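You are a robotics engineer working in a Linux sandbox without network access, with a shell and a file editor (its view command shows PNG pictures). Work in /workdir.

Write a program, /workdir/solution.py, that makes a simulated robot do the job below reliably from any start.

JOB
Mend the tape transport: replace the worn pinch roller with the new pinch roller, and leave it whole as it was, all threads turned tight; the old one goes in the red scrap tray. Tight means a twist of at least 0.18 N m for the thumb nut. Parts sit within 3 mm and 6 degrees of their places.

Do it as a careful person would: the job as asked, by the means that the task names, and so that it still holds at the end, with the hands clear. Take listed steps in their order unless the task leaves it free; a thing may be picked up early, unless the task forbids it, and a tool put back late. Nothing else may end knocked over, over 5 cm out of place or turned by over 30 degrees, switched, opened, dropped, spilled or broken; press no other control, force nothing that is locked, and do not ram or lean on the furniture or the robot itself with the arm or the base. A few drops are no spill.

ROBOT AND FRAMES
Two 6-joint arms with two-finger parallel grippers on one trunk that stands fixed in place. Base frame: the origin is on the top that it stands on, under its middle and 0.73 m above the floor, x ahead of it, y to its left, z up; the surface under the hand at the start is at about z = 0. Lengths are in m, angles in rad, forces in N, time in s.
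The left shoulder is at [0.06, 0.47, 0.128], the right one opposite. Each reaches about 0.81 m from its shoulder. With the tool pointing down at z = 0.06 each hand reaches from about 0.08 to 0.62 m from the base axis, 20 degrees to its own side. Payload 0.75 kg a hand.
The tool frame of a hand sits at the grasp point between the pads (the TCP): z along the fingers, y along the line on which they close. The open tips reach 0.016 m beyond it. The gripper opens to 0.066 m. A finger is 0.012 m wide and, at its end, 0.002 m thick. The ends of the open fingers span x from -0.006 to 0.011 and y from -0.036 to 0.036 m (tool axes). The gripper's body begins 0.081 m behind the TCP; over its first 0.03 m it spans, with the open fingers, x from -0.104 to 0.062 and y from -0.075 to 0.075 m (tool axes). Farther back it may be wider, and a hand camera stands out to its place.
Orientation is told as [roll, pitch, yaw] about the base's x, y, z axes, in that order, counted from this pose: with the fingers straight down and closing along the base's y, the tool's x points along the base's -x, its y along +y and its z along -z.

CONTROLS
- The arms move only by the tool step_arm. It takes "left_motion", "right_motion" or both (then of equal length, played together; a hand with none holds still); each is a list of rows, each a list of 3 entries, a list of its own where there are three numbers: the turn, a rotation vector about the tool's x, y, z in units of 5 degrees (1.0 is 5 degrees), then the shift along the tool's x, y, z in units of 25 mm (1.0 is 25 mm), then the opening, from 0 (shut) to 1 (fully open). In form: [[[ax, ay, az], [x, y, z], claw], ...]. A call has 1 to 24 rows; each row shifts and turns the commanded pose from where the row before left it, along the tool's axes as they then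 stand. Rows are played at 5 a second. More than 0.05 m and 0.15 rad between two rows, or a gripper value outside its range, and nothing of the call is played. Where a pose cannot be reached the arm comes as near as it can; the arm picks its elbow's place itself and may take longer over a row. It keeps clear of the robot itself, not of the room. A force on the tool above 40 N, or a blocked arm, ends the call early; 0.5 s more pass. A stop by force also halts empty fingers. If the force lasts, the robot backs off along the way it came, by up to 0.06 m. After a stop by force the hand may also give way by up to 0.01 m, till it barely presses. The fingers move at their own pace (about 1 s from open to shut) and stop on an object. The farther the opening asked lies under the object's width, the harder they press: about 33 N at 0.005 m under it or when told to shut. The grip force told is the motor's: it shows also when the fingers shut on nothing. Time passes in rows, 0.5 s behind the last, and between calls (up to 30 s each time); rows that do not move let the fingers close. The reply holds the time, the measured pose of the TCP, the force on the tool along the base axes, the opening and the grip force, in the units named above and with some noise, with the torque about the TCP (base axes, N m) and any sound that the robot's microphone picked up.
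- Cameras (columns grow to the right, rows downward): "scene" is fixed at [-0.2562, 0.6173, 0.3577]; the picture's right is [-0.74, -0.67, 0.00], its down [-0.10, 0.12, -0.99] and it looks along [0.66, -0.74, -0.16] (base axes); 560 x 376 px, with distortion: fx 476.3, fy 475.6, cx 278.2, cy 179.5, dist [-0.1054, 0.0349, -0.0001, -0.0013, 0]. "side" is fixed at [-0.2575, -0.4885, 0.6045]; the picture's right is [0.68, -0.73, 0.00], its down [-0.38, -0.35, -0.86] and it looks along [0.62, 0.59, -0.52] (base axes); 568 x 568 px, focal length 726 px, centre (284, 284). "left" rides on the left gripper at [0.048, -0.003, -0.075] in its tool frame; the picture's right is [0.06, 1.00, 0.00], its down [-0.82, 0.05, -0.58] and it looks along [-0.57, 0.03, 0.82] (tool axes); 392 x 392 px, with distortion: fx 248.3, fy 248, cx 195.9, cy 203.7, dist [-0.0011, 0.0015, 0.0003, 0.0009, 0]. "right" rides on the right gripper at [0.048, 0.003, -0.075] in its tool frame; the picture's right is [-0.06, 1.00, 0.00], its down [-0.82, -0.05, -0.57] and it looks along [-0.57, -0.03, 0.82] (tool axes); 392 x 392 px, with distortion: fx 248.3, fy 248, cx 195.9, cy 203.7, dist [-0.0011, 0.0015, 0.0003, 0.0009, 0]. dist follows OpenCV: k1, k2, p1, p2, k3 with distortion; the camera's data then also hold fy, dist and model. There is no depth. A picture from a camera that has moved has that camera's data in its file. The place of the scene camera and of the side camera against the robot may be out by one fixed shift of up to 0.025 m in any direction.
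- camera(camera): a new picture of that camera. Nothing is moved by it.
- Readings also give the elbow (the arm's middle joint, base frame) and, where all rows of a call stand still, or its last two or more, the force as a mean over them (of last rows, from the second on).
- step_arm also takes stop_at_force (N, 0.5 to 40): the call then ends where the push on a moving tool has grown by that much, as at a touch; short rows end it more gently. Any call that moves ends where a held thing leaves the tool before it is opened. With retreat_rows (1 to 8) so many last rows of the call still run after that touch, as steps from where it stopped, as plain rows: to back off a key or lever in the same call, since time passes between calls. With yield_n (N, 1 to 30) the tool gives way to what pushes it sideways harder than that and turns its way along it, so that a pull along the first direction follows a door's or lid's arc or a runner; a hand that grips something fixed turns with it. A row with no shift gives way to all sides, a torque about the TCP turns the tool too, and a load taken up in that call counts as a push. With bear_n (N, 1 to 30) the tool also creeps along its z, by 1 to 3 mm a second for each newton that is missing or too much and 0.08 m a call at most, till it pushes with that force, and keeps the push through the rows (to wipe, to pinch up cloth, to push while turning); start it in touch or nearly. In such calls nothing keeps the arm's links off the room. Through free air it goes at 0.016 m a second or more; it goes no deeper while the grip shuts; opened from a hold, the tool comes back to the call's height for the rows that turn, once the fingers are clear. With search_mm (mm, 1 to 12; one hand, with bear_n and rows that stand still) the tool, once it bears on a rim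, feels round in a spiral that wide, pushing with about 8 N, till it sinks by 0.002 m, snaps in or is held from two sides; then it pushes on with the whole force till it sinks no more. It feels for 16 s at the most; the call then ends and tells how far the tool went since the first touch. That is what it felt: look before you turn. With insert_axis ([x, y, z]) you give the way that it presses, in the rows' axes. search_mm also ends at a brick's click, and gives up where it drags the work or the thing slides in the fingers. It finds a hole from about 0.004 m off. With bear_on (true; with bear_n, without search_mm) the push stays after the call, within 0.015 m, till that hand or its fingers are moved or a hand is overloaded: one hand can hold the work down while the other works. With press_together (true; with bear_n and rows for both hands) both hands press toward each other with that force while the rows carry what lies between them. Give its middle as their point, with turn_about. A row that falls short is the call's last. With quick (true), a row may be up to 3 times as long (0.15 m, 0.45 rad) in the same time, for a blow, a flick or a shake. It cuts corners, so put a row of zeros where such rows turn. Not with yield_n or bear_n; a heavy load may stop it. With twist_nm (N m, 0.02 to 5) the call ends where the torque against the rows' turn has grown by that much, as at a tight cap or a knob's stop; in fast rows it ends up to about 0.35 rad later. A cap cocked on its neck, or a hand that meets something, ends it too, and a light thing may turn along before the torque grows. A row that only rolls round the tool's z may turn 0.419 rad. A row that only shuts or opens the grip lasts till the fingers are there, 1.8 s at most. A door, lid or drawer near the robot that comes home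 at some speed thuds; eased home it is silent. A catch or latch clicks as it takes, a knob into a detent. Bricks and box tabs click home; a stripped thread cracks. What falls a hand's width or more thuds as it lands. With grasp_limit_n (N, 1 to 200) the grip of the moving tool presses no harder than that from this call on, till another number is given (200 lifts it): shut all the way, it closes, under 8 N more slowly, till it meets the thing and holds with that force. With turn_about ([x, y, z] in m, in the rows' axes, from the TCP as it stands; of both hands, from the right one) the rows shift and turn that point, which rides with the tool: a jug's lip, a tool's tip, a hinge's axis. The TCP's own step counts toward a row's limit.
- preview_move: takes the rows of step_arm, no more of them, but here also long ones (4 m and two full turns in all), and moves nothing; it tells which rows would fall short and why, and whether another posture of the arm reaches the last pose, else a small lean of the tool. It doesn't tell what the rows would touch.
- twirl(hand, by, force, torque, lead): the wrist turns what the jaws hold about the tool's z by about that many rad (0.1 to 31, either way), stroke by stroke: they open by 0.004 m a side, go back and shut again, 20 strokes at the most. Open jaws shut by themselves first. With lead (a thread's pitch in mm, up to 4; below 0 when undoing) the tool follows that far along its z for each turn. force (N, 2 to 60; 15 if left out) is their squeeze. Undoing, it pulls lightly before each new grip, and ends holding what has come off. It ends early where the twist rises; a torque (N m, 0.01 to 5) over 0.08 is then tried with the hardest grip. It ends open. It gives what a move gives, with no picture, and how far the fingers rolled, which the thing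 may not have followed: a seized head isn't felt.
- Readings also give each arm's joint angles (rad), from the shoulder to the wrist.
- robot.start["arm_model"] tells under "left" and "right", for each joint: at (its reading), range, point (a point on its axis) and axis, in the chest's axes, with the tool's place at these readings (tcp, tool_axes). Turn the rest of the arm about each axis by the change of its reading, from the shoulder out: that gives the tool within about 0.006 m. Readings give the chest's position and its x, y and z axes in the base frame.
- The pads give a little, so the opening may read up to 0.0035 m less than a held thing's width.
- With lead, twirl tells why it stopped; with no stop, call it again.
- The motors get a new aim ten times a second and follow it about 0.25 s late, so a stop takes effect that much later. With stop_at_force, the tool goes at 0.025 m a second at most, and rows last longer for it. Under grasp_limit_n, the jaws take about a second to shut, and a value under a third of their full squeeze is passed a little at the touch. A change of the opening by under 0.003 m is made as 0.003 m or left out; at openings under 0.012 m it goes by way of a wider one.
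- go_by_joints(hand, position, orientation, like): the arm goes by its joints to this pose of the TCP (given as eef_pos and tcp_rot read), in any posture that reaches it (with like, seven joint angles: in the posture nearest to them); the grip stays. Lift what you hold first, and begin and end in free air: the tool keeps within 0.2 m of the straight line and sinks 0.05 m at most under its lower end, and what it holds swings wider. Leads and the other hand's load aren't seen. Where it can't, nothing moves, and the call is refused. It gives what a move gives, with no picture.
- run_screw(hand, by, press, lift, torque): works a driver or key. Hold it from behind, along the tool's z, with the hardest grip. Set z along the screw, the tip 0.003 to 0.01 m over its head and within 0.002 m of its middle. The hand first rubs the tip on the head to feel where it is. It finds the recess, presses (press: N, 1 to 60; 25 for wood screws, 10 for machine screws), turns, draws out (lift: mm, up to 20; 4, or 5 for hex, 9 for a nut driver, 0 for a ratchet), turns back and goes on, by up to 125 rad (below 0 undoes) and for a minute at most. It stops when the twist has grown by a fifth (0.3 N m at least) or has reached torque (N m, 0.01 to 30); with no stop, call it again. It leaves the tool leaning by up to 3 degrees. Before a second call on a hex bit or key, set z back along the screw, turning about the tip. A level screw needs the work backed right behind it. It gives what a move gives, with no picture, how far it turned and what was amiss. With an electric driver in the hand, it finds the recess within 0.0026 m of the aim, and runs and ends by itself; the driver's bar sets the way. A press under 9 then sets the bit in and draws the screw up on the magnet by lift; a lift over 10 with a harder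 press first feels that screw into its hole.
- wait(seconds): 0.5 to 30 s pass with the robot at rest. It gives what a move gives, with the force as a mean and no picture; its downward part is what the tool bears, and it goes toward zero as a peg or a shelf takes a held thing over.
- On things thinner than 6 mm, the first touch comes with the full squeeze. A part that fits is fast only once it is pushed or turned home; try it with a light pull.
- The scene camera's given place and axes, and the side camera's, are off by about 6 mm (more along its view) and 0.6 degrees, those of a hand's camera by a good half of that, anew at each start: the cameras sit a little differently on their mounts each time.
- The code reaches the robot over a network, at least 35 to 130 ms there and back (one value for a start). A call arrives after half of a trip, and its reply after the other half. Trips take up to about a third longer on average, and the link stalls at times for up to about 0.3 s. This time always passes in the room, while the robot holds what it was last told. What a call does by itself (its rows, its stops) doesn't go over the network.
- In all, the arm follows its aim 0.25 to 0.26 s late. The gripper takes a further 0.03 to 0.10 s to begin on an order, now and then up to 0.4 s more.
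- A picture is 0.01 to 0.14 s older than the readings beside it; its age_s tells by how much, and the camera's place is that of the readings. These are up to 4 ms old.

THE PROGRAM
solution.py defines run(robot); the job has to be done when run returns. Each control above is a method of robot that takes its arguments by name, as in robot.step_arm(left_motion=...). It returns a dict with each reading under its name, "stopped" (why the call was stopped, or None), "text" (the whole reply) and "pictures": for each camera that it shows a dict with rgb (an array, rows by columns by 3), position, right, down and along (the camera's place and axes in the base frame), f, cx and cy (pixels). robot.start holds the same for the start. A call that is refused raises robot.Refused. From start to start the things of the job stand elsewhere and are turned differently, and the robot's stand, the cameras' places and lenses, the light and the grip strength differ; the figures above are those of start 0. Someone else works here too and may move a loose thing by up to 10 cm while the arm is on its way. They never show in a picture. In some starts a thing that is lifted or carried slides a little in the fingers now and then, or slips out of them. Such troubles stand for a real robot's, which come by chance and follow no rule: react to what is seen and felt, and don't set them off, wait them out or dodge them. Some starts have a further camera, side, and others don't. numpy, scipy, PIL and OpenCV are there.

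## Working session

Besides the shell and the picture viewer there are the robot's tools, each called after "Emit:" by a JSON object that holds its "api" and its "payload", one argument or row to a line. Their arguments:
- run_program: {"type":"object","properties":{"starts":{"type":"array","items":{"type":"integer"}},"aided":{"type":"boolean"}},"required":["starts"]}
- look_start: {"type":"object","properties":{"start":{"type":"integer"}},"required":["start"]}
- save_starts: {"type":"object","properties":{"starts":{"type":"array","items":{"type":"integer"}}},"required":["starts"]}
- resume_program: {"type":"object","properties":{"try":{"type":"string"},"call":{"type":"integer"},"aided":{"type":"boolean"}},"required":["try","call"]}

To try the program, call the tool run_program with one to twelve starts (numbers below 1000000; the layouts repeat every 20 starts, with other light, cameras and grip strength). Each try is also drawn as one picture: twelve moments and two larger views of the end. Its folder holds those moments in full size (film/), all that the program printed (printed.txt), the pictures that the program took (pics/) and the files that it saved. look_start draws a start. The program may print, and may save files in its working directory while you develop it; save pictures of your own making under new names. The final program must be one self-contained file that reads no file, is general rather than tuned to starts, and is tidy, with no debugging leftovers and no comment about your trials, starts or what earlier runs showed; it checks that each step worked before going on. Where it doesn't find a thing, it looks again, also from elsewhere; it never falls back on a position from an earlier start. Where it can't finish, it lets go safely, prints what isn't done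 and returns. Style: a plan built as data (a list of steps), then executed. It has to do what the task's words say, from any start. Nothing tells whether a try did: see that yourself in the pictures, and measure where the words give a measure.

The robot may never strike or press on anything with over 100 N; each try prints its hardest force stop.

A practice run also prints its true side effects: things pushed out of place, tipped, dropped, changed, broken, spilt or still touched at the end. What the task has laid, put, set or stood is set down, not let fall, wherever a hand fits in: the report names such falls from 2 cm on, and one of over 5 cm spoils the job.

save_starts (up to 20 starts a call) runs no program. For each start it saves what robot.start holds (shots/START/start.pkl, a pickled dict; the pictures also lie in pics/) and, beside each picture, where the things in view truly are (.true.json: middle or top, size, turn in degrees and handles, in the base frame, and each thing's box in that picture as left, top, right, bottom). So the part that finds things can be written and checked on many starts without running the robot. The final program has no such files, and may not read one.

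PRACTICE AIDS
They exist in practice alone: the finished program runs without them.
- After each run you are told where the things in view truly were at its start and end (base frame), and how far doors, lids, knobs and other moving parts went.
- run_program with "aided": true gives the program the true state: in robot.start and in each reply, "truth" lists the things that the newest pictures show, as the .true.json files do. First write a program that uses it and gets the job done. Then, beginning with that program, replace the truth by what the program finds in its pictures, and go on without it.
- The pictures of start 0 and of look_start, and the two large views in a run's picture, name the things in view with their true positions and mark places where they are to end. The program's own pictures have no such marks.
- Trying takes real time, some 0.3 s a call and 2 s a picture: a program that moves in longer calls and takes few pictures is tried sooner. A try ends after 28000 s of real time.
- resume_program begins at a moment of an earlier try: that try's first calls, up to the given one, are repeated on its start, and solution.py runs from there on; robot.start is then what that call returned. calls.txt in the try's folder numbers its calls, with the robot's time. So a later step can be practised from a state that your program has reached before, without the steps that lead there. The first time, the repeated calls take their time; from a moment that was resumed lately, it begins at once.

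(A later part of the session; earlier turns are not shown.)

```bash
cd /workdir; cat src/d_world.py
```

```text
# ---------------------------------------------------------------- the things

BOARD_TOP, DECK_TOP, STUD_TOP, POST_STEP, POST_TOP, TRAY_FLOOR = 0.009, 0.045, 0.122, 0.065, 0.071, 0.004
STUDS = {"left": (0.0, 0.082), "right": (0.0, -0.082)}
POST = (-0.014, -0.028)
ROLLER_HEIGHT = 0.0163
WIDE = (20, 12, 7, 4, 3)
SIGHT = -0.47


class Part(Body):
    """A part that slides onto upright pins of the deck.

    `seat` is its place there, `entries` the heights at which it meets the pins and their steps,
    `width` what the grip reads on it, and `tips` how high above its underside the fingertips take it.
    The fingers open to its `span` to pass it. It is `gauged` once it has been seen in their grip, and
    `fallen` from a fall till it is taken up again.
    """

    def __init__(self, name, shapes, tint, seat, entries, width, tips=0.003):
        super().__init__(name, shapes, tint)
        self.seat, self.entries, self.width, self.tips = level(*seat), entries, width, tips
        self.holes = np.array([(0, 0, 0)] if self.round else [(*stud, 0) for stud in STUDS.values()])
        self.span, self.turns_out = min(FULL_OPENING, width + 0.013), 0.0
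        self.gauged = self.fallen = False

    def lying(self, quarters, yaw=0.0):
        """Its pose on a floor at the origin, tipped over by so many quarter turns."""
        height = (self.centre[2], self.radius, self.height - self.centre[2])[abs(quarters)]
        return level(0, 0, height, yaw) @ pitched(quarters * np.pi / 2) @ pose(-self.centre)

    def attitudes(self):
        """The poses in which it may be found on a floor. A plain ring is the same either way up."""
        if self.untouched or not self.astray:
            return [self.lying(0)]
        if len(self.shapes) == 1:
            return [self.lying(0)] + [self.lying(1, yaw) for yaw in AROUND[AROUND < 0]]
        return [self.lying(0), self.lying(2)] + [self.lying(1, yaw) for yaw in AROUND]


def make_deck():
    shapes = [Box(0, 0, 0.1493, 0.239, 0.011, 0.0447, 0.006),
              Box(0.015, 0.030, 0.016, 0.058, DECK_TOP, 0.060, drawn=False),
              Disc(0.009, POST[1], 0.003, DECK_TOP, 0.072, drawn=False),
              Disc(*POST, 0.004, DECK_TOP, POST_STEP, drawn=False),
              Disc(*POST, 0.0025, POST_STEP, POST_TOP, drawn=False)]
    for side in (-1, 1):
        shapes += [Disc(0.0527, side * 0.085, 0.0181, DECK_TOP, 0.0505),
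                   Disc(0.0527, side * 0.085, 0.004, 0.0505, 0.063, drawn=False),
                   Disc(0.065, side * 0.110, 0.0032, DECK_TOP, 0.046),
                   Disc(-0.065, side * 0.110, 0.0032, DECK_TOP, 0.046)]
    for stud in STUDS.values():
        shapes += [Disc(*stud, 0.0107, DECK_TOP, 0.052),
                   Disc(*stud, 0.007, 0.052, 0.076, drawn=False),
                   Disc(*stud, 0.011, 0.076, 0.081),
                   Disc(*stud, 0.003, 0.081, STUD_TOP)]
    return Body("tape transport", shapes)


def make_tray():
    walls = [Box(side * 0.039, 0, 0.003, 0.081, 0, 0.021, drawn=False) for side in (-1, 1)]
    walls += [Box(0, side * 0.039, 0.081, 0.003, 0, 0.021, drawn=False) for side in (-1, 1)]
    floor = Box(0, 0, 0.08, 0.08, 0, TRAY_FLOOR, drawn=False)
    return Body("scrap tray", [floor, Rim(0, 0, 0.082, 0.082, 0.001, 0.0215, 0.004)] + walls, (0.88, 0.17, -0.2))


def make_parts():
    def holes(top):
        return [Disc(*stud, 0.0038, top - 0.001, top) for stud in STUDS.values()]

    cover = [Box(0, 0, 0.0557, 0.2075, 0, 0.0124)] + holes(0.0124)
    shield = [Box(0, 0, 0.0514, 0.2, 0, 0.0043), Box(0, 0, 0.0074, 0.0695, 0.0043, 0.0147, 0.01)] + holes(0.0043)
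    cap = [Disc(0, 0, 0.012, 0, 0.0093, (0.0027,)), Disc(0, 0, 0.0105, 0.0093, 0.011)]
    roller = [Disc(0, 0, 0.017, 0, ROLLER_HEIGHT, (0.0087,))]
    nut = [Disc(0, 0, 0.01365, 0.0044, 0.0144, (0.0031,)), Disc(0, 0, 0.007, 0, 0.0044, (0.0031,))]
    spacer = [Disc(0, 0, 0.0091, 0, 0.0142, (0.0036,))]
    parts = [Part("cover", cover, (-0.1, 0.21, 1.0), (0, 0, 0.099), [STUD_TOP], 0.055),
             Part("shield", shield, (0.33, -0.27, 0.3), (0, 0, 0.081), [STUD_TOP], 0.0074, 0.0065),
             Part("cap", cap, (-0.07, 0.12, 1.0), (*POST, POST_STEP), [POST_TOP], 0.023, 0.0025),
             Part("worn roller", roller, (0.07, 0.0, 0.5), (*POST, 0.048), [POST_TOP, POST_STEP], 0.0328),
             Part("new roller", roller, (-0.08, 0.24, -0.65), (*POST, 0.048), [POST_TOP, POST_STEP], 0.0325)]
    for side, stud in STUDS.items():
        parts += [Part(f"{side} nut", nut, (0.22, -0.65, 0.6), (*stud, 0.111), [STUD_TOP], 0.0269),
                  Part(f"{side} spacer", spacer, (-0.79, 0.95, 0.0), (*stud, 0.085), [STUD_TOP], 0.0168)]
    return {part.name: part for part in parts}


class World:
    """What is believed about the arms and the things, kept up to date from the pictures.

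    `doubt` is the covariance of the left arm's errors, the right arm's, and the poses of board and deck.
    `phantoms` are places where a lost part seemed to lie but was not seen from a second side.
    """

    BLOCKS = {"left": slice(0, 24), "right": slice(24, 48)}
    REMAINDERS = {"left": slice(18, 24), "right": slice(42, 48)}
    FIXED, DECK = slice(48, 60), slice(54, 60)

    def __init__(self, arms):
        self.arms, self.last_seen, self.phantoms = arms, {}, []
        self.board = Body("board", [Box(0, 0, 0.32, 0.66, 0, BOARD_TOP, 0.012)])
        self.deck, self.tray, self.parts = make_deck(), make_tray(), make_parts()
        for part in self.parts.values():
            if part.name != "new roller":
                part.carrier, part.local = self.deck, part.seat
        feet = [Disc(*arm.pivots[0, :2], 0.11, 0, 0.2) for arm in arms.values()]
        self.fixtures = [Body("table and robot", [Box(0, 0, 3, 3, -0.1, 0), Disc(0, 0, 0.07, 0, 0.5), *feet]),
                         Body("leaflet", [Box(0.28, 0, 0.21, 0.44, 0, 0.27)])]
        self.fixtures[1].carrier = self.board
        self.doubt = block_diag(*[arm.first_doubt() for arm in arms.values()], np.zeros((12, 12)))

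    def bodies(self, but=None):
        things = [thing for thing in (self.tray, *self.parts.values()) if thing.carrier is not None]
        return [self.board, self.deck] + [thing for thing in things if not thing.astray and thing is not but]

    def held_by(self, arm):
        return next((part for part in self.parts.values() if part.carrier is arm), None)

    def loosen(self, block, doubt):
        self.doubt[block, block] += doubt

    def shake_deck(self, shift):
        """Allows for the deck having slid about this far on the board."""
        self.loosen(self.DECK, spread((shift, shift, 0), (0, 0, 8 * shift)))

    # the camera against board and deck

    def forget_remainder(self, arm):
        """The arm's local error fades as it moves away from where it last looked."""
        gone = norm(difference(arm.frame, self.last_seen.get(arm.side, arm.frame)) * np.repeat([1, 0.1], 3))
        keep, fade = 0.9 * np.exp(-gone / 0.1), np.ones(60)
        fade[self.REMAINDERS[arm.side]] = keep
        arm.errors[18:] *= keep
        self.doubt *= np.outer(fade, fade)
        self.loosen(self.REMAINDERS[arm.side], (1 - keep ** 2) * WANDER)
        self.last_seen[arm.side] = arm.frame

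    def slope(self, arm):
        slope = np.zeros((18, 60))
        slope[:6, self.BLOCKS[arm.side]], slope[6:, self.FIXED] = arm.camera_slope(), np.eye(12)
        return slope

    def fit_scene(self, view, arm, tries, reaches=WIDE[1:]):
        """Fits camera, board and deck together."""
        whole = [self.deck] + [part for part in self.parts.values() if part.carrier is self.deck and part.untouched]
        others = [body for body in self.bodies()[1:] if body not in whole]
        slope = self.slope(arm)
        return view.search([[self.board], whole], others, slope @ self.doubt @ slope.T, tries, reaches)

    @staticmethod
    def misses_deck(fit):
        on_deck = fit.hits[fit.owners == 2]
        return len(on_deck) >= 30 and on_deck.mean() <= 0.6

    def convincing(self, fit):
        return fit.hits.sum() >= 20 and fit.support > 0.6 and not self.misses_deck(fit)

    def learn(self, view, arm, fit):
        slope = self.slope(arm)
        before = slope @ self.doubt @ slope.T
        gain = self.doubt @ slope.T @ inv(before)
        self.doubt = self.doubt - gain @ (before - fit.covariance) @ gain.T
        self.doubt = (self.doubt + self.doubt.T) / 2
        for _ in range(3):
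            now = arm.frame @ arm.mount, self.board.frame, self.deck.frame
            change = gain @ np.concatenate([difference(*pair) for pair in zip(fit.frames, now)])
            for side, block in self.BLOCKS.items():
                self.arms[side].errors += change[block]
            for body, shift in zip((self.board, self.deck), change[self.FIXED].reshape(2, 6)):
                body.put(nudged(body.frame, shift))
        view.camera = arm.frame @ arm.mount

    def look(self, arm):
        """Takes a picture and learns from it. The view is `puzzling` if the deck is not where it should be."""
        self.forget_remainder(arm)
        self.shake_deck(0.0002)
        view = arm.picture()
        fit = self.fit_scene(view, arm, 1 if arm.acquainted else 20)
        if not self.convincing(fit) and len(fit.hits) >= 30:
            doubt = self.doubt.copy()
            self.shake_deck(0.006)
            self.loosen(self.REMAINDERS[arm.side], 9 * WANDER)
            wider = self.fit_scene(view, arm, 20, WIDE)
            if self.convincing(wider):
                fit = wider
            else:
                self.doubt = doubt
        view.puzzling = self.misses_deck(fit)
        if self.convincing(fit):
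            self.learn(view, arm, fit)
            arm.acquainted = True
        points = carry(self.board.frame, self.board.top_points((0.3, 0.5, 0.7, 0.9)))
        colour = view.colour(points, self.bodies()[1:])
        arm.board_colour = view.board_colour = arm.board_colour if colour is None else colour
        return view

    def find_deck(self, view, arm, with_board):
        """Searches a whole picture for the deck, alone or in the middle of its board. Returns whether it is there."""
        movers, faces = [self.deck], [(self.deck.face, DECK_TOP)]
        if with_board:
            cover = self.parts["cover"]
            movers.append(self.board)
            faces += [(self.board.face, BOARD_TOP), (cover.face, cover.seat[2, 3] + cover.height)]
            together = np.kron(np.ones((2, 2)), spread((0.015, 0.015, 0.001), (0.002, 0.002, 0.06)))
            apart = block_diag(STILL, spread((0.001, 0.001, 1e-4), (0.001, 0.001, 0.005)))
            self.doubt[self.FIXED, self.FIXED] = together + apart
        else:
            self.shake_deck(0.006)
        known, fits = self.deck.frame, []
        for x, y, yaw in view.sweep(faces, (0.35, 0), 0.5, np.radians(np.arange(-60, 61, 5)), 0.004, 1.5)[:6]:
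            for body in movers:
                body.put(level(x, y, known[2, 3], yaw))
            fits.append((self.fit_scene(view, arm, 4, WIDE), self.deck.frame))
        fit, frame = max(fits, key=lambda pair: pair[0].merit, default=(None, None))
        found = fit is not None and fit.support > 0.7 and fit.hits[fit.owners == 2].sum() >= 100
        for body in movers:
            body.put(frame if found else known)
        if found:
            self.learn(view, arm, fit)
        return found

    # single things

    def floors(self, thing):
        """The bodies that the thing could lie on, with the heights of their tops over the table."""
        flat = [body for body in self.bodies(thing) if not body.round and body.carrier not in self.arms.values()]
        return [(body, (inv(self.board.frame) @ body.frame)[2, 3] + body.shapes[0].top) for body in flat]

    def floor_under(self, thing, point):
        """Height over the table of what the thing would lie on at this point."""
        def is_over(body):
            return np.all(np.abs(carry(inv(body.frame), point)[:2]) < body.shapes[0].high[:2])

        return max([top for body, top in self.floors(thing) if is_over(body)], default=0.0)

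    def is_on_pins(self, thing, frame):
        if thing is self.tray:
            return False
        local = inv(self.deck.frame @ thing.seat) @ frame
        return local[2, 2] > 0.95 and np.abs(carry(local, thing.holes) - thing.holes)[:, :2].max() < 0.003

    def seat_doubt(self, part):
        turns = (0.01, 0.01, 0.001) if part.round else (0.04, 0.01, 0.006)
        return spread((0.0006, 0.0006, 0.005), turns, self.deck.frame)

    def guesses(self, view, thing, centre, span, floor, perch):
        """Poses at which the picture's edges suggest the thing, this far above a floor of that height."""
        height = self.board.frame[2, 3] + floor + perch
        if not thing.round:
            yaws = yaw_of(thing.frame) + np.radians(np.arange(-90, 90, 5))
            places = view.sweep([(thing.face, height + thing.face.top)], centre, span, yaws, 0.003, 1.0)
            return [level(x, y, height, yaw) for x, y, yaw in places]
        steps = np.arange(0.02 - span, span, 0.04)
        corners = np.array([(x, y, 0) for x in (-0.02, 0.02) for y in (-0.02, 0.02)])
        tiles = [np.array([centre[0] + x, centre[1] + y, height]) for x in steps for y in steps]
        tiles = [tile for tile in tiles if view.shows(view.project(tile + corners)).any()
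                 and any(abs(self.floor_under(thing, point) - floor) < 0.002 for point in tile + corners)]
        attitudes = thing.attitudes()[:1 if perch else None]
        return view.scan(thing, [pose(tile) @ attitude for tile in tiles for attitude in attitudes], 0.021)

    def ways_to_lie(self, thing, frame, floor):
        """The poses, each with its doubt, in which a thing seen like this can rest at that level."""
        centre, ways = carry(frame, thing.centre), []
        turns = (0.06, 0.06, 0.1) if tilt_of(frame) > 1 else (0.004, 0.004, 0.001 if thing.round else 0.08)
        if abs(self.floor_under(thing, centre) - floor) < 0.002:
            ways.append((frame, spread((0.004, 0.004, 0.0006), turns)))
        place = carry(inv(self.board.frame), centre)[:2]
        beyond = np.abs(place) - self.board.face.high[:2]
        if thing.round and tilt_of(frame) < 0.1 and floor == BOARD_TOP and -0.008 < beyond.max() < thing.radius:
            outward = self.board.frame[:3, :2] @ (np.sign(place) * (beyond == beyond.max()))
            hinge, lean = np.cross((0, 0, 1), outward), np.arcsin(min(0.8, BOARD_TOP / (1.3 * thing.radius)))
            leaning = nudged(frame @ pose(thing.centre), np.r_[0, 0, -0.002, hinge * lean]) @ pose(-thing.centre)
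            ways.append((leaning, spread((0.004, 0.004, 0.0015), 0.1 * np.abs(hinge) + (0.03, 0.03, 0.001))))
        return ways

    def could_be(self, view, thing, frame):
        """Whether there is room for the thing at this pose, and the colour there is the thing's."""
        others = self.bodies(thing)
        inside = carry(frame, thing.top_points((0, 0.3, 0.6)) * (1, 1, 0) + thing.centre)
        if any(body.distance(inside).min() < -0.001 for body in others[2 * self.is_on_pins(thing, frame):]):
            return False
        if thing.astray and any(norm(inside[0] - phantom) < 0.008 for phantom in self.phantoms):
            return False
        points = thing.top_points((0.7, 0.85))
        colour = view.colour(carry(frame, points if frame[2, 2] > 0.7 else points * (1, 1, 0) + thing.centre), others)
        if colour is None or view.board_colour is None:
            return colour is not None
        ratio = np.log((colour + 3) / (view.board_colour + 3))
        miss = min(norm(ratio[[0, 2]] - ratio[1] - depth * np.array(thing.tint[:2])) for depth in (1, 1.5, 2))
        return miss < 0.55 and ratio[1] < thing.tint[2]

    def plausible(self, view, thing, fits, support):
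        """The poses of those fits that show the thing, best first."""
        fits = sorted((fit for fit in fits if fit.shows(support)), key=lambda fit: -fit.merit)
        return [fit.frames[1] for fit in fits if self.could_be(view, thing, fit.frames[1])]

    def adopt(self, thing, frames):
        """Takes over the first of these poses. Returns whether there is one."""
        if frames:
            thing.put(frames[0], self.deck if self.is_on_pins(thing, frames[0]) else self.board)
        return bool(frames)

    def refit(self, view, thing):
        """Looks for a loose thing just where it is thought to lie."""
        lean = 0.03 if tilt_of(inv(self.board.frame) @ thing.frame) > 0.1 else 0.003
        swing = 0.001 if thing.round and tilt_of(thing.frame) < 1 else 0.05
        doubt = spread((0.004, 0.004, 0.0005), (lean, lean, swing))
        fit = view.locate(thing, self.bodies(thing), doubt, 2)
        if fit.shows(0.75):
            return self.adopt(thing, fit.frames[1:])
        fit = view.locate(thing, self.bodies(thing), doubt, 12)
        unmoved = norm(difference(fit.frames[1], thing.frame)[:3]) < 0.0015
        return self.adopt(thing, self.plausible(view, thing, [fit], 0.45 if unmoved else 0.58))

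    def try_at(self, view, thing, frame, doubt, tries):
        """A fit of the thing that begins at this pose."""
        known = thing.local
        thing.put(frame, thing.carrier)
        fit, thing.local = view.locate(thing, self.bodies(thing), doubt, tries), known
        return fit

    def sightings(self, view, thing, centre, span, support=0.72):
        """Poses at which the picture shows a loose thing, within the span of a point of the base frame."""
        fallen, tries = thing.astray and not thing.untouched, 3 if thing.round else 10
        levels, fits, askew = {(0.0, 0.0), (BOARD_TOP, 0.0)}, [], []
        if thing.name == "cap":
            levels |= {(floor, ROLLER_HEIGHT) for floor, _ in levels}
        if not thing.untouched:
            levels |= {(round(top, 3), 0.0) for _, top in self.floors(thing)}
            fits.append(self.try_at(view, thing, self.deck.frame @ thing.seat, self.seat_doubt(thing), tries))
        for floor, perch in sorted(levels):
            guesses = self.guesses(view, thing, centre, span, floor, perch)[:150]
            ways = (way for guess in guesses for way in self.ways_to_lie(thing, guess, floor))
            ways = list(islice((way for way in ways if self.could_be(view, thing, way[0])), 12 if fallen else 6))
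            fits += [self.try_at(view, thing, *way, tries) for way in ways]
            askew += [(frame, doubt + spread(0.003 if thing.round else 0.012, 0.15)) for frame, doubt in ways[:2]]
        if fallen and max(fits, key=lambda fit: fit.merit).support < 0.88:
            fits += [self.try_at(view, thing, *way, tries) for way in askew]
        return self.plausible(view, thing, fits, support)

    def find(self, view, thing, centre, span):
        return self.adopt(thing, self.sightings(view, thing, centre, span))

    def agree(self, views, thing):
        """Takes over the pose near a sighting that the views show best together, if at least two of them show it."""
        centre, trials = carry(thing.frame, thing.centre), []
        frames = [frame for view in views for frame in self.sightings(view, thing, centre, 0.04, 0.6)[:6]]
        for frame in [thing.frame] + frames:
            fits = [self.try_at(view, thing, frame, spread(0.001, 0.015), 1) for view in views]
            if sum(fit.shows(0.62) for fit in fits) >= 2 and np.concatenate([fit.hits for fit in fits]).mean() > 0.7:
                trials.append((sum(fit.merit for fit in fits), frame))
        return self.adopt(thing, [frame for _, frame in sorted(trials, key=lambda pair: -pair[0])])

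    def refit_held(self, view, arm, part):
        """Measures how the part sits in the fingers. Returns whether it was seen there.

        A small part's depth is seen poorly, so it is measured anew only when the part has shifted in the picture.
        """
        if part.round and part.gauged:
            across_sight = spread((0.001, 0.0003, 0.0001), 0.002, arm.frame @ pitched(SIGHT))
            fit = view.locate(part, self.bodies(part), across_sight)
            if fit.support > 0.7 and norm(difference(fit.frames[1], part.frame)[:3]) < 0.0008:
                part.put(pose(fit.frames[1][:3, 3], part.frame[:3, :3]), arm)
                return True
        for slide, swing, tries, support in ((0.0015, 0.01 if part.round else 0.03, 2, 0.8), (0.005, 0.2, 40, 0.6)):
            doubt = spread((slide, 0.0003, slide), (0.004, swing, 0.001 if part.round else 0.006), arm.frame)
            fit = view.locate(part, self.bodies(part), doubt, tries)
            if fit.support > support and fit.hits.sum() >= 14:
                part.put(fit.frames[1], arm)
                part.gauged = True
                return True
        return False

    def gap_to_seat(self, view, part):
        """How far above its seat a part on the pins is seen, or None where it is not seen."""
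        part.carrier, part.local = self.deck, part.seat
        fit = view.locate(part, self.bodies(part), self.seat_doubt(part), 12)
        if fit.support < 0.58 or fit.hits.sum() < 14:
            return None
        return carry(inv(part.frame) @ fit.frames[1], part.holes)[:, 2].max()
```

```bash
cd /workdir; sed -n 1,400p src/e_job.py
```

```text
# ---------------------------------------------------------------- the job

REACH = 0.585
HIGH, LOW = 0.155, 0.050
STROKE = 2.9
THREAD_TURNS, PITCH = 6.15, 0.001
BINDS, HOLDS, TIGHT = 0.11, 0.22, 0.27
FAVOURED_YAWS = (0.0, 1.2, -1.2, 2.4, -2.4, 0.0)
LOOKOUTS = [(0, 0.17), (-1.3, 0.2), (1.3, 0.2), (0, 0.27), (-2.2, 0.24), (2.2, 0.24)]
PROBES = [(0, 0)] * 4 + [(r * np.cos(a), r * np.sin(a)) for r in (0.0006, 0.0013) for a in TURN * np.arange(5) * 0.4]
LEANS = (-0.82, 0.66)


def gripper_points(opening):
    """Points on the fingers, the gripper's body and its camera, in the tool's frame."""
    points = [(x, side * (opening / 2 + out), TIP - up) for side in (-1, 1)
              for up in (0, 0.005, 0.012, 0.02, 0.03, 0.045, 0.06)
              for x in (-0.001 - 0.23 * up, 0.004, min(0.0095 + 0.25 * up, 0.023))
              for out in (0, 0.003 + 0.27 * up)]
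    points += product(np.linspace(-0.035, 0.062, 10), np.linspace(-0.075, 0.075, 15), [-0.081])
    points += product(np.linspace(-0.104, -0.045, 7), np.linspace(-0.03, 0.03, 7), [-0.081])
    points += [(x, y, z) for x, z in ((0.035, -0.065), (0.05, -0.06), (0.065, -0.06), (0.078, -0.08))
               for y in np.linspace(-0.021, 0.021, 5)]
    return np.array(points)


def grasps_on(part, frame, lead):
    """Tool poses, in the part's frame, that take it at this pose, `lead` along the pads from the wrist's axis.

    A leaning tool gets into cramped places, and leaning it the other way turns a toppled part up.
    """
    up = frame[2, :3]
    if not part.round:
        yaws = np.array([-1, 1]) * np.pi / 2
    else:
        yaws = AROUND if tilt_of(frame) < 0.15 else np.arctan2(up[1], up[0]) + np.array([0, np.pi])
    upright = up[2] > 0.7 or not part.round
    grasps = [hand(0, 0, part.tips + TIP, yaw) @ pose((-lead, 0, 0)) for yaw in yaws if upright]
    if part.round and part.fallen or not upright:
        for yaw, lean in product(yaws, LEANS if upright else (0, *LEANS)):
            lean += np.arctan2(up[:2] @ (np.cos(yaw), np.sin(yaw)), up[2])
            tips = 0.003 * np.sin(2 * lean) - 0.0043, 0, 0.002 + 0.003 * np.sin(lean) ** 8 - TIP
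            grasps.append(hand(*part.centre, yaw) @ pitched(lean) @ pose(tips))
    return grasps


def backed(tool, distance):
    """The tool drawn back along its fingers."""
    return tool @ pose((0, 0, -distance))


def way_down(part):
    """The quarter turns by which a held part will lie toppled at best, and the tool's lean for that."""
    lean = np.arctan2(part.local[0, 2], -part.local[2, 2])
    quarters = int(np.sign(lean) * np.ceil((abs(lean) - 1.15) / (np.pi / 2)))
    return quarters, np.clip(lean - quarters * np.pi / 2, *LEANS) * (abs(lean) > 0.3)


def tool_to_lay(part, place, spin):
    """The tool pose that lays a held part on a floor at this place."""
    quarters, lean = way_down(part)
    across = 0 if part.round else yaw_of(pose(axes=DOWN) @ part.local)
    tool = hand(0, 0, 0, yaw_of(place) + spin - across) @ pitched(lean)
    return pose(carry(place @ part.lying(quarters), part.centre) - carry(tool @ part.local, part.centre)) @ tool


def sits_well(part, allowance=0.0):
    """Whether a held part is straight and deep enough in the fingers to be put on."""
    x, _, z = part.local[:3, 3]
    return (part.local[2, 2] < -np.cos(0.09 + 20 * allowance) and abs(x - 0.003) < 0.0055 + allowance
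            and abs(z - TIP - part.tips - 0.0005) < 0.0037 + allowance)


class Job:
    def __init__(self, robot):
        self.sounds = []
        self.arms = {side: Arm(robot, side, self.sounds) for side in ("left", "right")}
        self.world = World(self.arms)
        self.board, self.deck, self.tray = self.world.board, self.world.deck, self.world.tray
        self.parts = self.world.parts
        self.idle_torques = {side: [0.09] * 3 for side in self.arms}
        self.resting, self.favoured_yaw = set(), 0.0

    # which arm, and how it gets there

    def arms_for(self, *frames):
        """The arms that reach all these places, or come nearest; the one nearer to the transport first."""
        arms = sorted(self.arms.values(), key=lambda arm: arm.stretch(self.deck.frame))
        limits = [max(REACH, min(arm.stretch(frame) for arm in arms)) for frame in frames]
        return [arm for arm in arms if all(arm.stretch(frame) <= limit for frame, limit in zip(frames, limits))]

    def arm_for(self, frame, *further):
        """The arm for this place, if possible one that reaches the further places too."""
        return (self.arms_for(frame, *further) or self.arms_for(frame))[0]

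    def holder_of(self, part):
        return part.carrier if part.carrier in self.arms.values() else None

    def rest(self, arm):
        if arm.side not in self.resting:
            self.cruise(arm, hand(0.27, 0.7 * arm.pivots[0, 1], 0.24), FULL_OPENING)
            self.resting.add(arm.side)

    def travel(self, arm, goal, opening=None):
        """Moves this arm to the goal once the other is out of the way."""
        self.rest(next(other for other in self.arms.values() if other is not arm))
        self.resting.discard(arm.side)
        self.cruise(arm, goal, opening)

    def cruise(self, arm, goal, opening):
        """Up, across and down, high enough to clear what lies between."""
        load, start = self.world.held_by(arm), arm.frame
        path = carry(inv(self.deck.frame), np.linspace(start[:3, 3], goal[:3, 3], 20)) * (1, 1, 0) + (0, 0, 0.03)
        room = 0.025 + (load.radius if load else 0.015) + 0.2 * max(tilt_of(start), tilt_of(goal))
        height = HIGH if self.deck.face.distance(path).min() < room else LOW
        height += self.board.frame[2, 3] + max(TIP, load.local[2, 3] if load else 0)
        up, over = (hand(*end[:2, 3], max(height, end[2, 3]), yaw_of(end)) for end in (start, goal))
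        legs = [(up, 0.1)] * int(norm(difference(up, start) * np.repeat([1, 0.04], 3)) > 0.004)
        legs += [(over, 0.15 if load else 0.2)] + [(goal, 0.1)] * (not np.allclose(over, goal))
        if norm((goal - start)[:2, 3]) < 0.012 and norm(difference(goal, start)[3:]) < 0.2:
            legs = [(goal, 0.1)]
        self.move(arm, *legs, opening=None if load else opening)

    def move(self, arm, *legs, **options):
        """Leads the tool along the legs. Only a move that is meant to touch may end at a force."""
        arm.move(*legs, **options)
        self.check_hold(arm)
        if arm.hindrance and not (options.get("touching") and "force" in arm.hindrance):
            raise Trouble(f"the {arm.side} arm was hindered: {arm.hindrance}")

    def check_hold(self, arm):
        part = self.world.held_by(arm)
        if part and (arm.opening < part.width - 0.004 or "left the tool" in arm.hindrance):
            self.write_off(part)
            raise Trouble(f"the {part.name} slipped out of the fingers")

    def write_off(self, part):
        """Notes that the part, with what rides on it, has fallen somewhere below."""
        for lost in [rider for rider in self.parts.values() if rider.carrier is part] + [part]:
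            place = lost.frame[:3, 3]
            height = self.board.frame[2, 3] + self.world.floor_under(lost, place)
            if self.world.is_on_pins(lost, lost.frame):
                height = (self.deck.frame @ lost.seat)[2, 3]
            lost.put(level(*place[:2], height, 0 if lost.round else yaw_of(lost.frame)), self.board)
            lost.astray, lost.fallen, lost.untouched = True, True, False
        self.world.shake_deck(0.001)

    def gaps(self, arm, tool, opening, thing):
        """Distances from the gripper at this pose to all but the thing that it works on."""
        points = carry(tool, gripper_points(opening))
        others = [body for body in self.world.bodies(thing) + self.world.fixtures if body.carrier not in (arm, thing)]
        return np.array([body.distance(points) for body in others])

    def effort(self, arm, tool, opening, thing):
        """What a tool pose costs in nearness to other things and in turning away from the favoured side."""
        crowding = (np.maximum(0, 0.006 - self.gaps(arm, tool, opening, thing)) ** 2).sum() / 0.003 ** 2
        yaw = wrapped(yaw_of(tool) - yaw_of(self.deck.frame) - self.favoured_yaw)
        return crowding + 0.3 * abs(yaw) + 1000 * (not arm.can_take(tool))

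    def best_grasp(self, arm, part, frame, lead=0.003):
        """The cost and the pose, in the part's frame, of the best grasp on a part that lies like this."""
        def cost(grasp):
            askew = np.arccos(np.clip(-grasp[2, 2], -1, 1))
            stranded = not part.round and not arm.can_take(self.deck.frame @ part.seat @ grasp)
            return self.effort(arm, frame @ grasp, part.span, part) + 40 * askew + 10 * stranded

        return min(((cost(grasp), grasp) for grasp in grasps_on(part, frame, lead)), key=lambda pair: pair[0])

    # looking

    def look(self, arm):
        """A picture, from which the place of a held part is measured too."""
        view, part = self.world.look(arm), self.world.held_by(arm)
        if part:
            view.shows_load = self.world.refit_held(view, arm, part)
            self.check_hold(arm)
        return view

    def look_at_deck(self, arm):
        view = self.look(arm)
        if view.puzzling:
            raise Trouble("the transport is not where it was")
        return view

    def look_around(self, arm, point):
        """Views of the surroundings of a point, from one side after another."""
        for yaw, height in LOOKOUTS:
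            yaw += self.favoured_yaw
            ahead = -0.01 if self.world.held_by(arm) else 0.2 * height
            place = point[:2] - ahead * np.array([np.cos(yaw), np.sin(yaw)])
            tool = arm.drawn_in(hand(*np.clip(place, (0.2, -1), (0.42, 1)), height, yaw))
            if arm.can_take(tool):
                self.travel(arm, tool, FULL_OPENING)
                yield self.look(arm)

    def look_closely(self, arm, thing, swing=0.0):
        """A view of a thing from just above it, turned by about this much from the favoured side."""
        def cost(tool):
            miss = abs(wrapped(yaw_of(tool) - yaw_of(arm.frame) - swing))
            return self.effort(arm, tool, FULL_OPENING, thing) + miss * bool(swing)

        yaws = AROUND if thing.round else yaw_of(thing.frame) + np.array([-1, 1]) * np.pi / 2
        place = carry(thing.frame, thing.centre) + (0, 0, 0.053 + TIP)
        self.travel(arm, min((hand(*place, yaw) for yaw in yaws), key=cost), FULL_OPENING)
        return self.look(arm)

    def search(self, thing, *further):
        """Views, each with the point that it is about: where the thing was last, then all about the board."""
        ahead = 0.07 if thing is self.tray else -0.13
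        points = [carry(self.board.frame, (x, y, 0)) for x in (ahead, -ahead) for y in (-0.24, 0.24)]
        for point in [thing.frame[:3, 3]] * (thing.carrier is not None) + points:
            for view in self.look_around(self.arm_for(pose(point), *further), point):
                yield view, point

    def seek(self, thing):
        if not any(self.world.find(view, thing, point, 0.22) for view, point in self.search(thing)):
            raise Trouble(f"the {thing.name} is not to be found")

    def confirm(self, part, *further):
        """Whether a part that has been sighted is also seen there from close by, all round."""
        arm = self.arm_for(part.frame, *further)
        return self.world.agree([self.look_closely(arm, part, swing) for swing in (0, 1.9, 1.9)], part)

    def spot(self, part, *further):
        """Makes sure, from close by, where a loose part lies."""
        known, believed = (part.carrier, part.local), part.frame[:3, 3]
        view = self.look_closely(self.arm_for(part.frame, *further), part)
        if not part.astray and self.world.refit(view, part):
            return
        part.astray, self.world.phantoms = True, []
        for view, point in chain([(view, believed)], self.search(part, *further)):
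            frames = self.world.sightings(view, part, point, 0.16, 0.66)
            for _ in range(2):
                frames = [frame for frame in frames if self.world.could_be(view, part, frame)]
                if not self.world.adopt(part, frames):
                    break
                sighted = carry(part.frame, part.centre)
                if self.confirm(part, *further):
                    part.astray = False
                    return
                self.world.phantoms.append(sighted)
                part.carrier, part.local = known
        raise Trouble(f"the {part.name} is not to be found")

    def inspect(self, arm, part, within):
        """Whether a part on the pins is seen this near to its seat, from here or from two other sides."""
        gaps = []
        for swing in (0, 2.0, 2.0):
            view = self.look_closely(arm, part, swing) if swing else self.look(arm)
            gap = self.world.gap_to_seat(view, part)
            if gap is not None:
                if gap < within:
                    return True
                gaps.append(gap)
        if gaps:
            part.local = raised(part.seat, np.median(gaps))
        else:
            self.write_off(part)
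        return False

    def steer(self, arm, aim, within, height_within=0.0015, thing=None):
        """Brings the tool to aim(), which each new picture may shift."""
        load = self.world.held_by(arm)
        point, lever = (load.local[:3, 3], 0.015 if load.round else 0.082) if load else (np.zeros(3), 0.03)
        for _ in range(4):
            view = self.look_at_deck(arm)
            if thing is not None and thing.carrier is self.board and not self.world.refit(view, thing):
                raise Trouble(f"the {thing.name} is not where it was")
            miss = norm(difference(aim(), arm.frame)[:3] * (1, 1, 0.5))
            if miss > 0.005:
                self.move(arm, (aim(), 0.04))
            arm.settle(aim(), within, height_within, point, lever)
            self.check_hold(arm)
            if miss < 6 * within:
                return

    # taking and leaving

    def surround(self, arm, part, lead=0.003):
        """Puts the open fingers round a part."""
        _, grasp = self.best_grasp(arm, part, part.frame, lead)
        if self.gaps(arm, part.frame @ grasp, part.span, part).min() < -0.005:
            raise Trouble(f"there is no room to grip the {part.name}")
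        clear = 0.009 + (part.height - part.tips if grasp[2, 2] < -0.99 else part.radius + 0.005)
        self.travel(arm, backed(part.frame @ grasp, clear), part.span)
        self.steer(arm, lambda: backed(part.frame @ grasp, clear), 0.001, 0.004, part)
        self.move(arm, (part.frame @ grasp, 0.04))
        self.steer(arm, lambda: part.frame @ grasp, 0.0007, 0.0012)

    def close_on(self, arm, part):
        """Shuts the fingers on the part, which they centre between them."""
        local = inv(arm.frame) @ part.frame
        arm.play([0.0], touching=True)
        if abs(arm.opening - part.width) > 0.002:
            raise Trouble(f"the fingers missed the {part.name}")
        local[1, 3] -= carry(local, part.centre)[1]
        part.carrier, part.local = arm, local
        part.untouched = part.gauged = part.fallen = False

    def draw(self, arm, distance, most_force):
        """Draws a held part straight up in short steps, harder while it sticks. Returns whether it came."""
        start, force, risen = arm.frame, 0.0, 0.0
        while risen < distance and force <= most_force:
            arm.play([arm.reach(raised(start, risen + 0.004))] * 2, touching=True, force=force)
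            self.check_hold(arm)
            before, risen = risen, arm.frame[2, 3] - start[2, 3]
            force += 2.5 * (risen - before < 0.0015)
        arm.play([arm.joints], touching=True)
        self.world.shake_deck(0.001)
        return risen >= distance

    def lift(self, arm, part, from_pins):
        """Lifts a gripped part clear and makes sure that it has come along."""
        goal = backed(arm.frame, 0.025 + 0.015 * tilt_of(arm.frame))
        if from_pins:
            goal = raised(arm.frame, max(0.005, part.entries[0] + 0.012 - self.height_of(part)))
        self.move(arm, (goal, 0.03))
        if not self.look(arm).shows_load:
            raise Trouble(f"the {part.name} is not seen in the fingers")

    def take(self, arm, part):
        on_pins = part.carrier is self.deck
        self.surround(arm, part)
        self.close_on(arm, part)
        if on_pins and not self.draw(arm, 0.005, 12):
            part.carrier, part.local = self.deck, part.seat
            raise Trouble(f"the {part.name} does not come off")
        self.lift(arm, part, on_pins)

    def let_go(self, arm, part, carrier):
        """Opens the fingers and draws them back, till the part is well in view."""
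        part.put(part.frame, carrier)
        arm.play([arm.joints, part.span], touching=True)
        start = arm.frame
        self.move(arm, (raised(start, 0.016), 0.05), (raised(start, 0.04), 0.1))

    def best_spin(self, arm, part, place):
        """The cost and the best of the tool's turns for laying a held part here, with a toppled one's next grasp."""
        quarters = way_down(part)[0]

        def cost(spin):
            next_grasp = self.best_grasp(arm, part, place @ part.lying(-quarters, spin))[0] if quarters else 0
            return self.effort(arm, tool_to_lay(part, place, spin), part.span, part) + next_grasp

        return min((cost(spin), spin) for spin in (AROUND[::1 + abs(quarters)] if part.round else (0, np.pi)))

    def set_down(self, arm, part, place, watch=None):
        """Sets the held part down on a floor at place(), as nearly upright as the tool can lean."""
        def aim(height):
            return raised(tool_to_lay(part, place(), spin), height)

        _, spin = self.best_spin(arm, part, place())
        hover = 0.03 if watch else 0.014
        self.travel(arm, aim(hover))
        self.steer(arm, lambda: aim(hover), 0.002, 0.004, watch)
        self.move(arm, (aim(0.005), 0.04), (aim(-0.001), 0.02), touching=True)
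        quarters, lean = way_down(part)
        lying = place() @ part.lying(-quarters, spin)
        lying[:2, 3] += (carry(part.frame, part.centre) - carry(lying, part.centre))[:2]
        self.let_go(arm, part, self.board)
        part.put(lying, self.board)
        if lean or not self.world.refit(self.look(arm), part):
            part.astray = True
            self.spot(part)

    def free_places(self, part, arms):
        """Places on the board, in its frame, with what they cost in crowding and in reach for these arms."""
        if part.round:
            places = [level(x, y, BOARD_TOP) for x in (-0.128, 0.12) for y in np.linspace(-0.3, 0.3, 61)]
        else:
            places = [level(0.015, side * y, BOARD_TOP, np.pi / 2) for side in (-1, 1) for y in (0.285, 0.19)]
        others = [body for body in self.world.bodies(part)[1:] if body.carrier is not part]

        def cost(place):
            frame = self.board.frame @ place
            points = carry(frame, part.top_points((0.5, 1)) * (1, 1, 0.5))
            gaps = [body.distance(points).min() for body in others]
            crowding = sum(max(0, (0.03 if body.round else 0.018) - gap) for body, gap in zip(others, gaps))
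            stretch = max(arm.stretch(frame) for arm in arms)
            shared = len(self.arms_for(frame)) > len(arms)
            awkward = 100 * (stretch > REACH) + 5 * (stretch < 0.25) + abs(stretch - 0.31)
            return 1000 * crowding + awkward + 0.5 * shared + 2 * (place[0, 3] > 0.1)

        return sorted(((cost(place), place) for place in places), key=lambda pair: pair[0])

    def park(self, arm, part, *other_arms):
        """Sets a held part down on the board, within reach of the other arms too. A leaning tool needs more room."""
        places = self.free_places(part, {arm, *other_arms})
        places = places[:48:4] if any(way_down(part)) else places[:1]
        _, place = min(places, key=lambda pair: pair[0] + self.best_spin(arm, part, self.board.frame @ pair[1])[0])
        self.set_down(arm, part, lambda: self.board.frame @ place)

    def fetch(self, part, *further):
        """Gets the part into a hand, which it returns."""
        if not self.holder_of(part):
            if part.carrier is self.board:
                self.spot(part, *further)
            self.take(self.arm_for(part.frame, *further), part)
        return self.holder_of(part)
```

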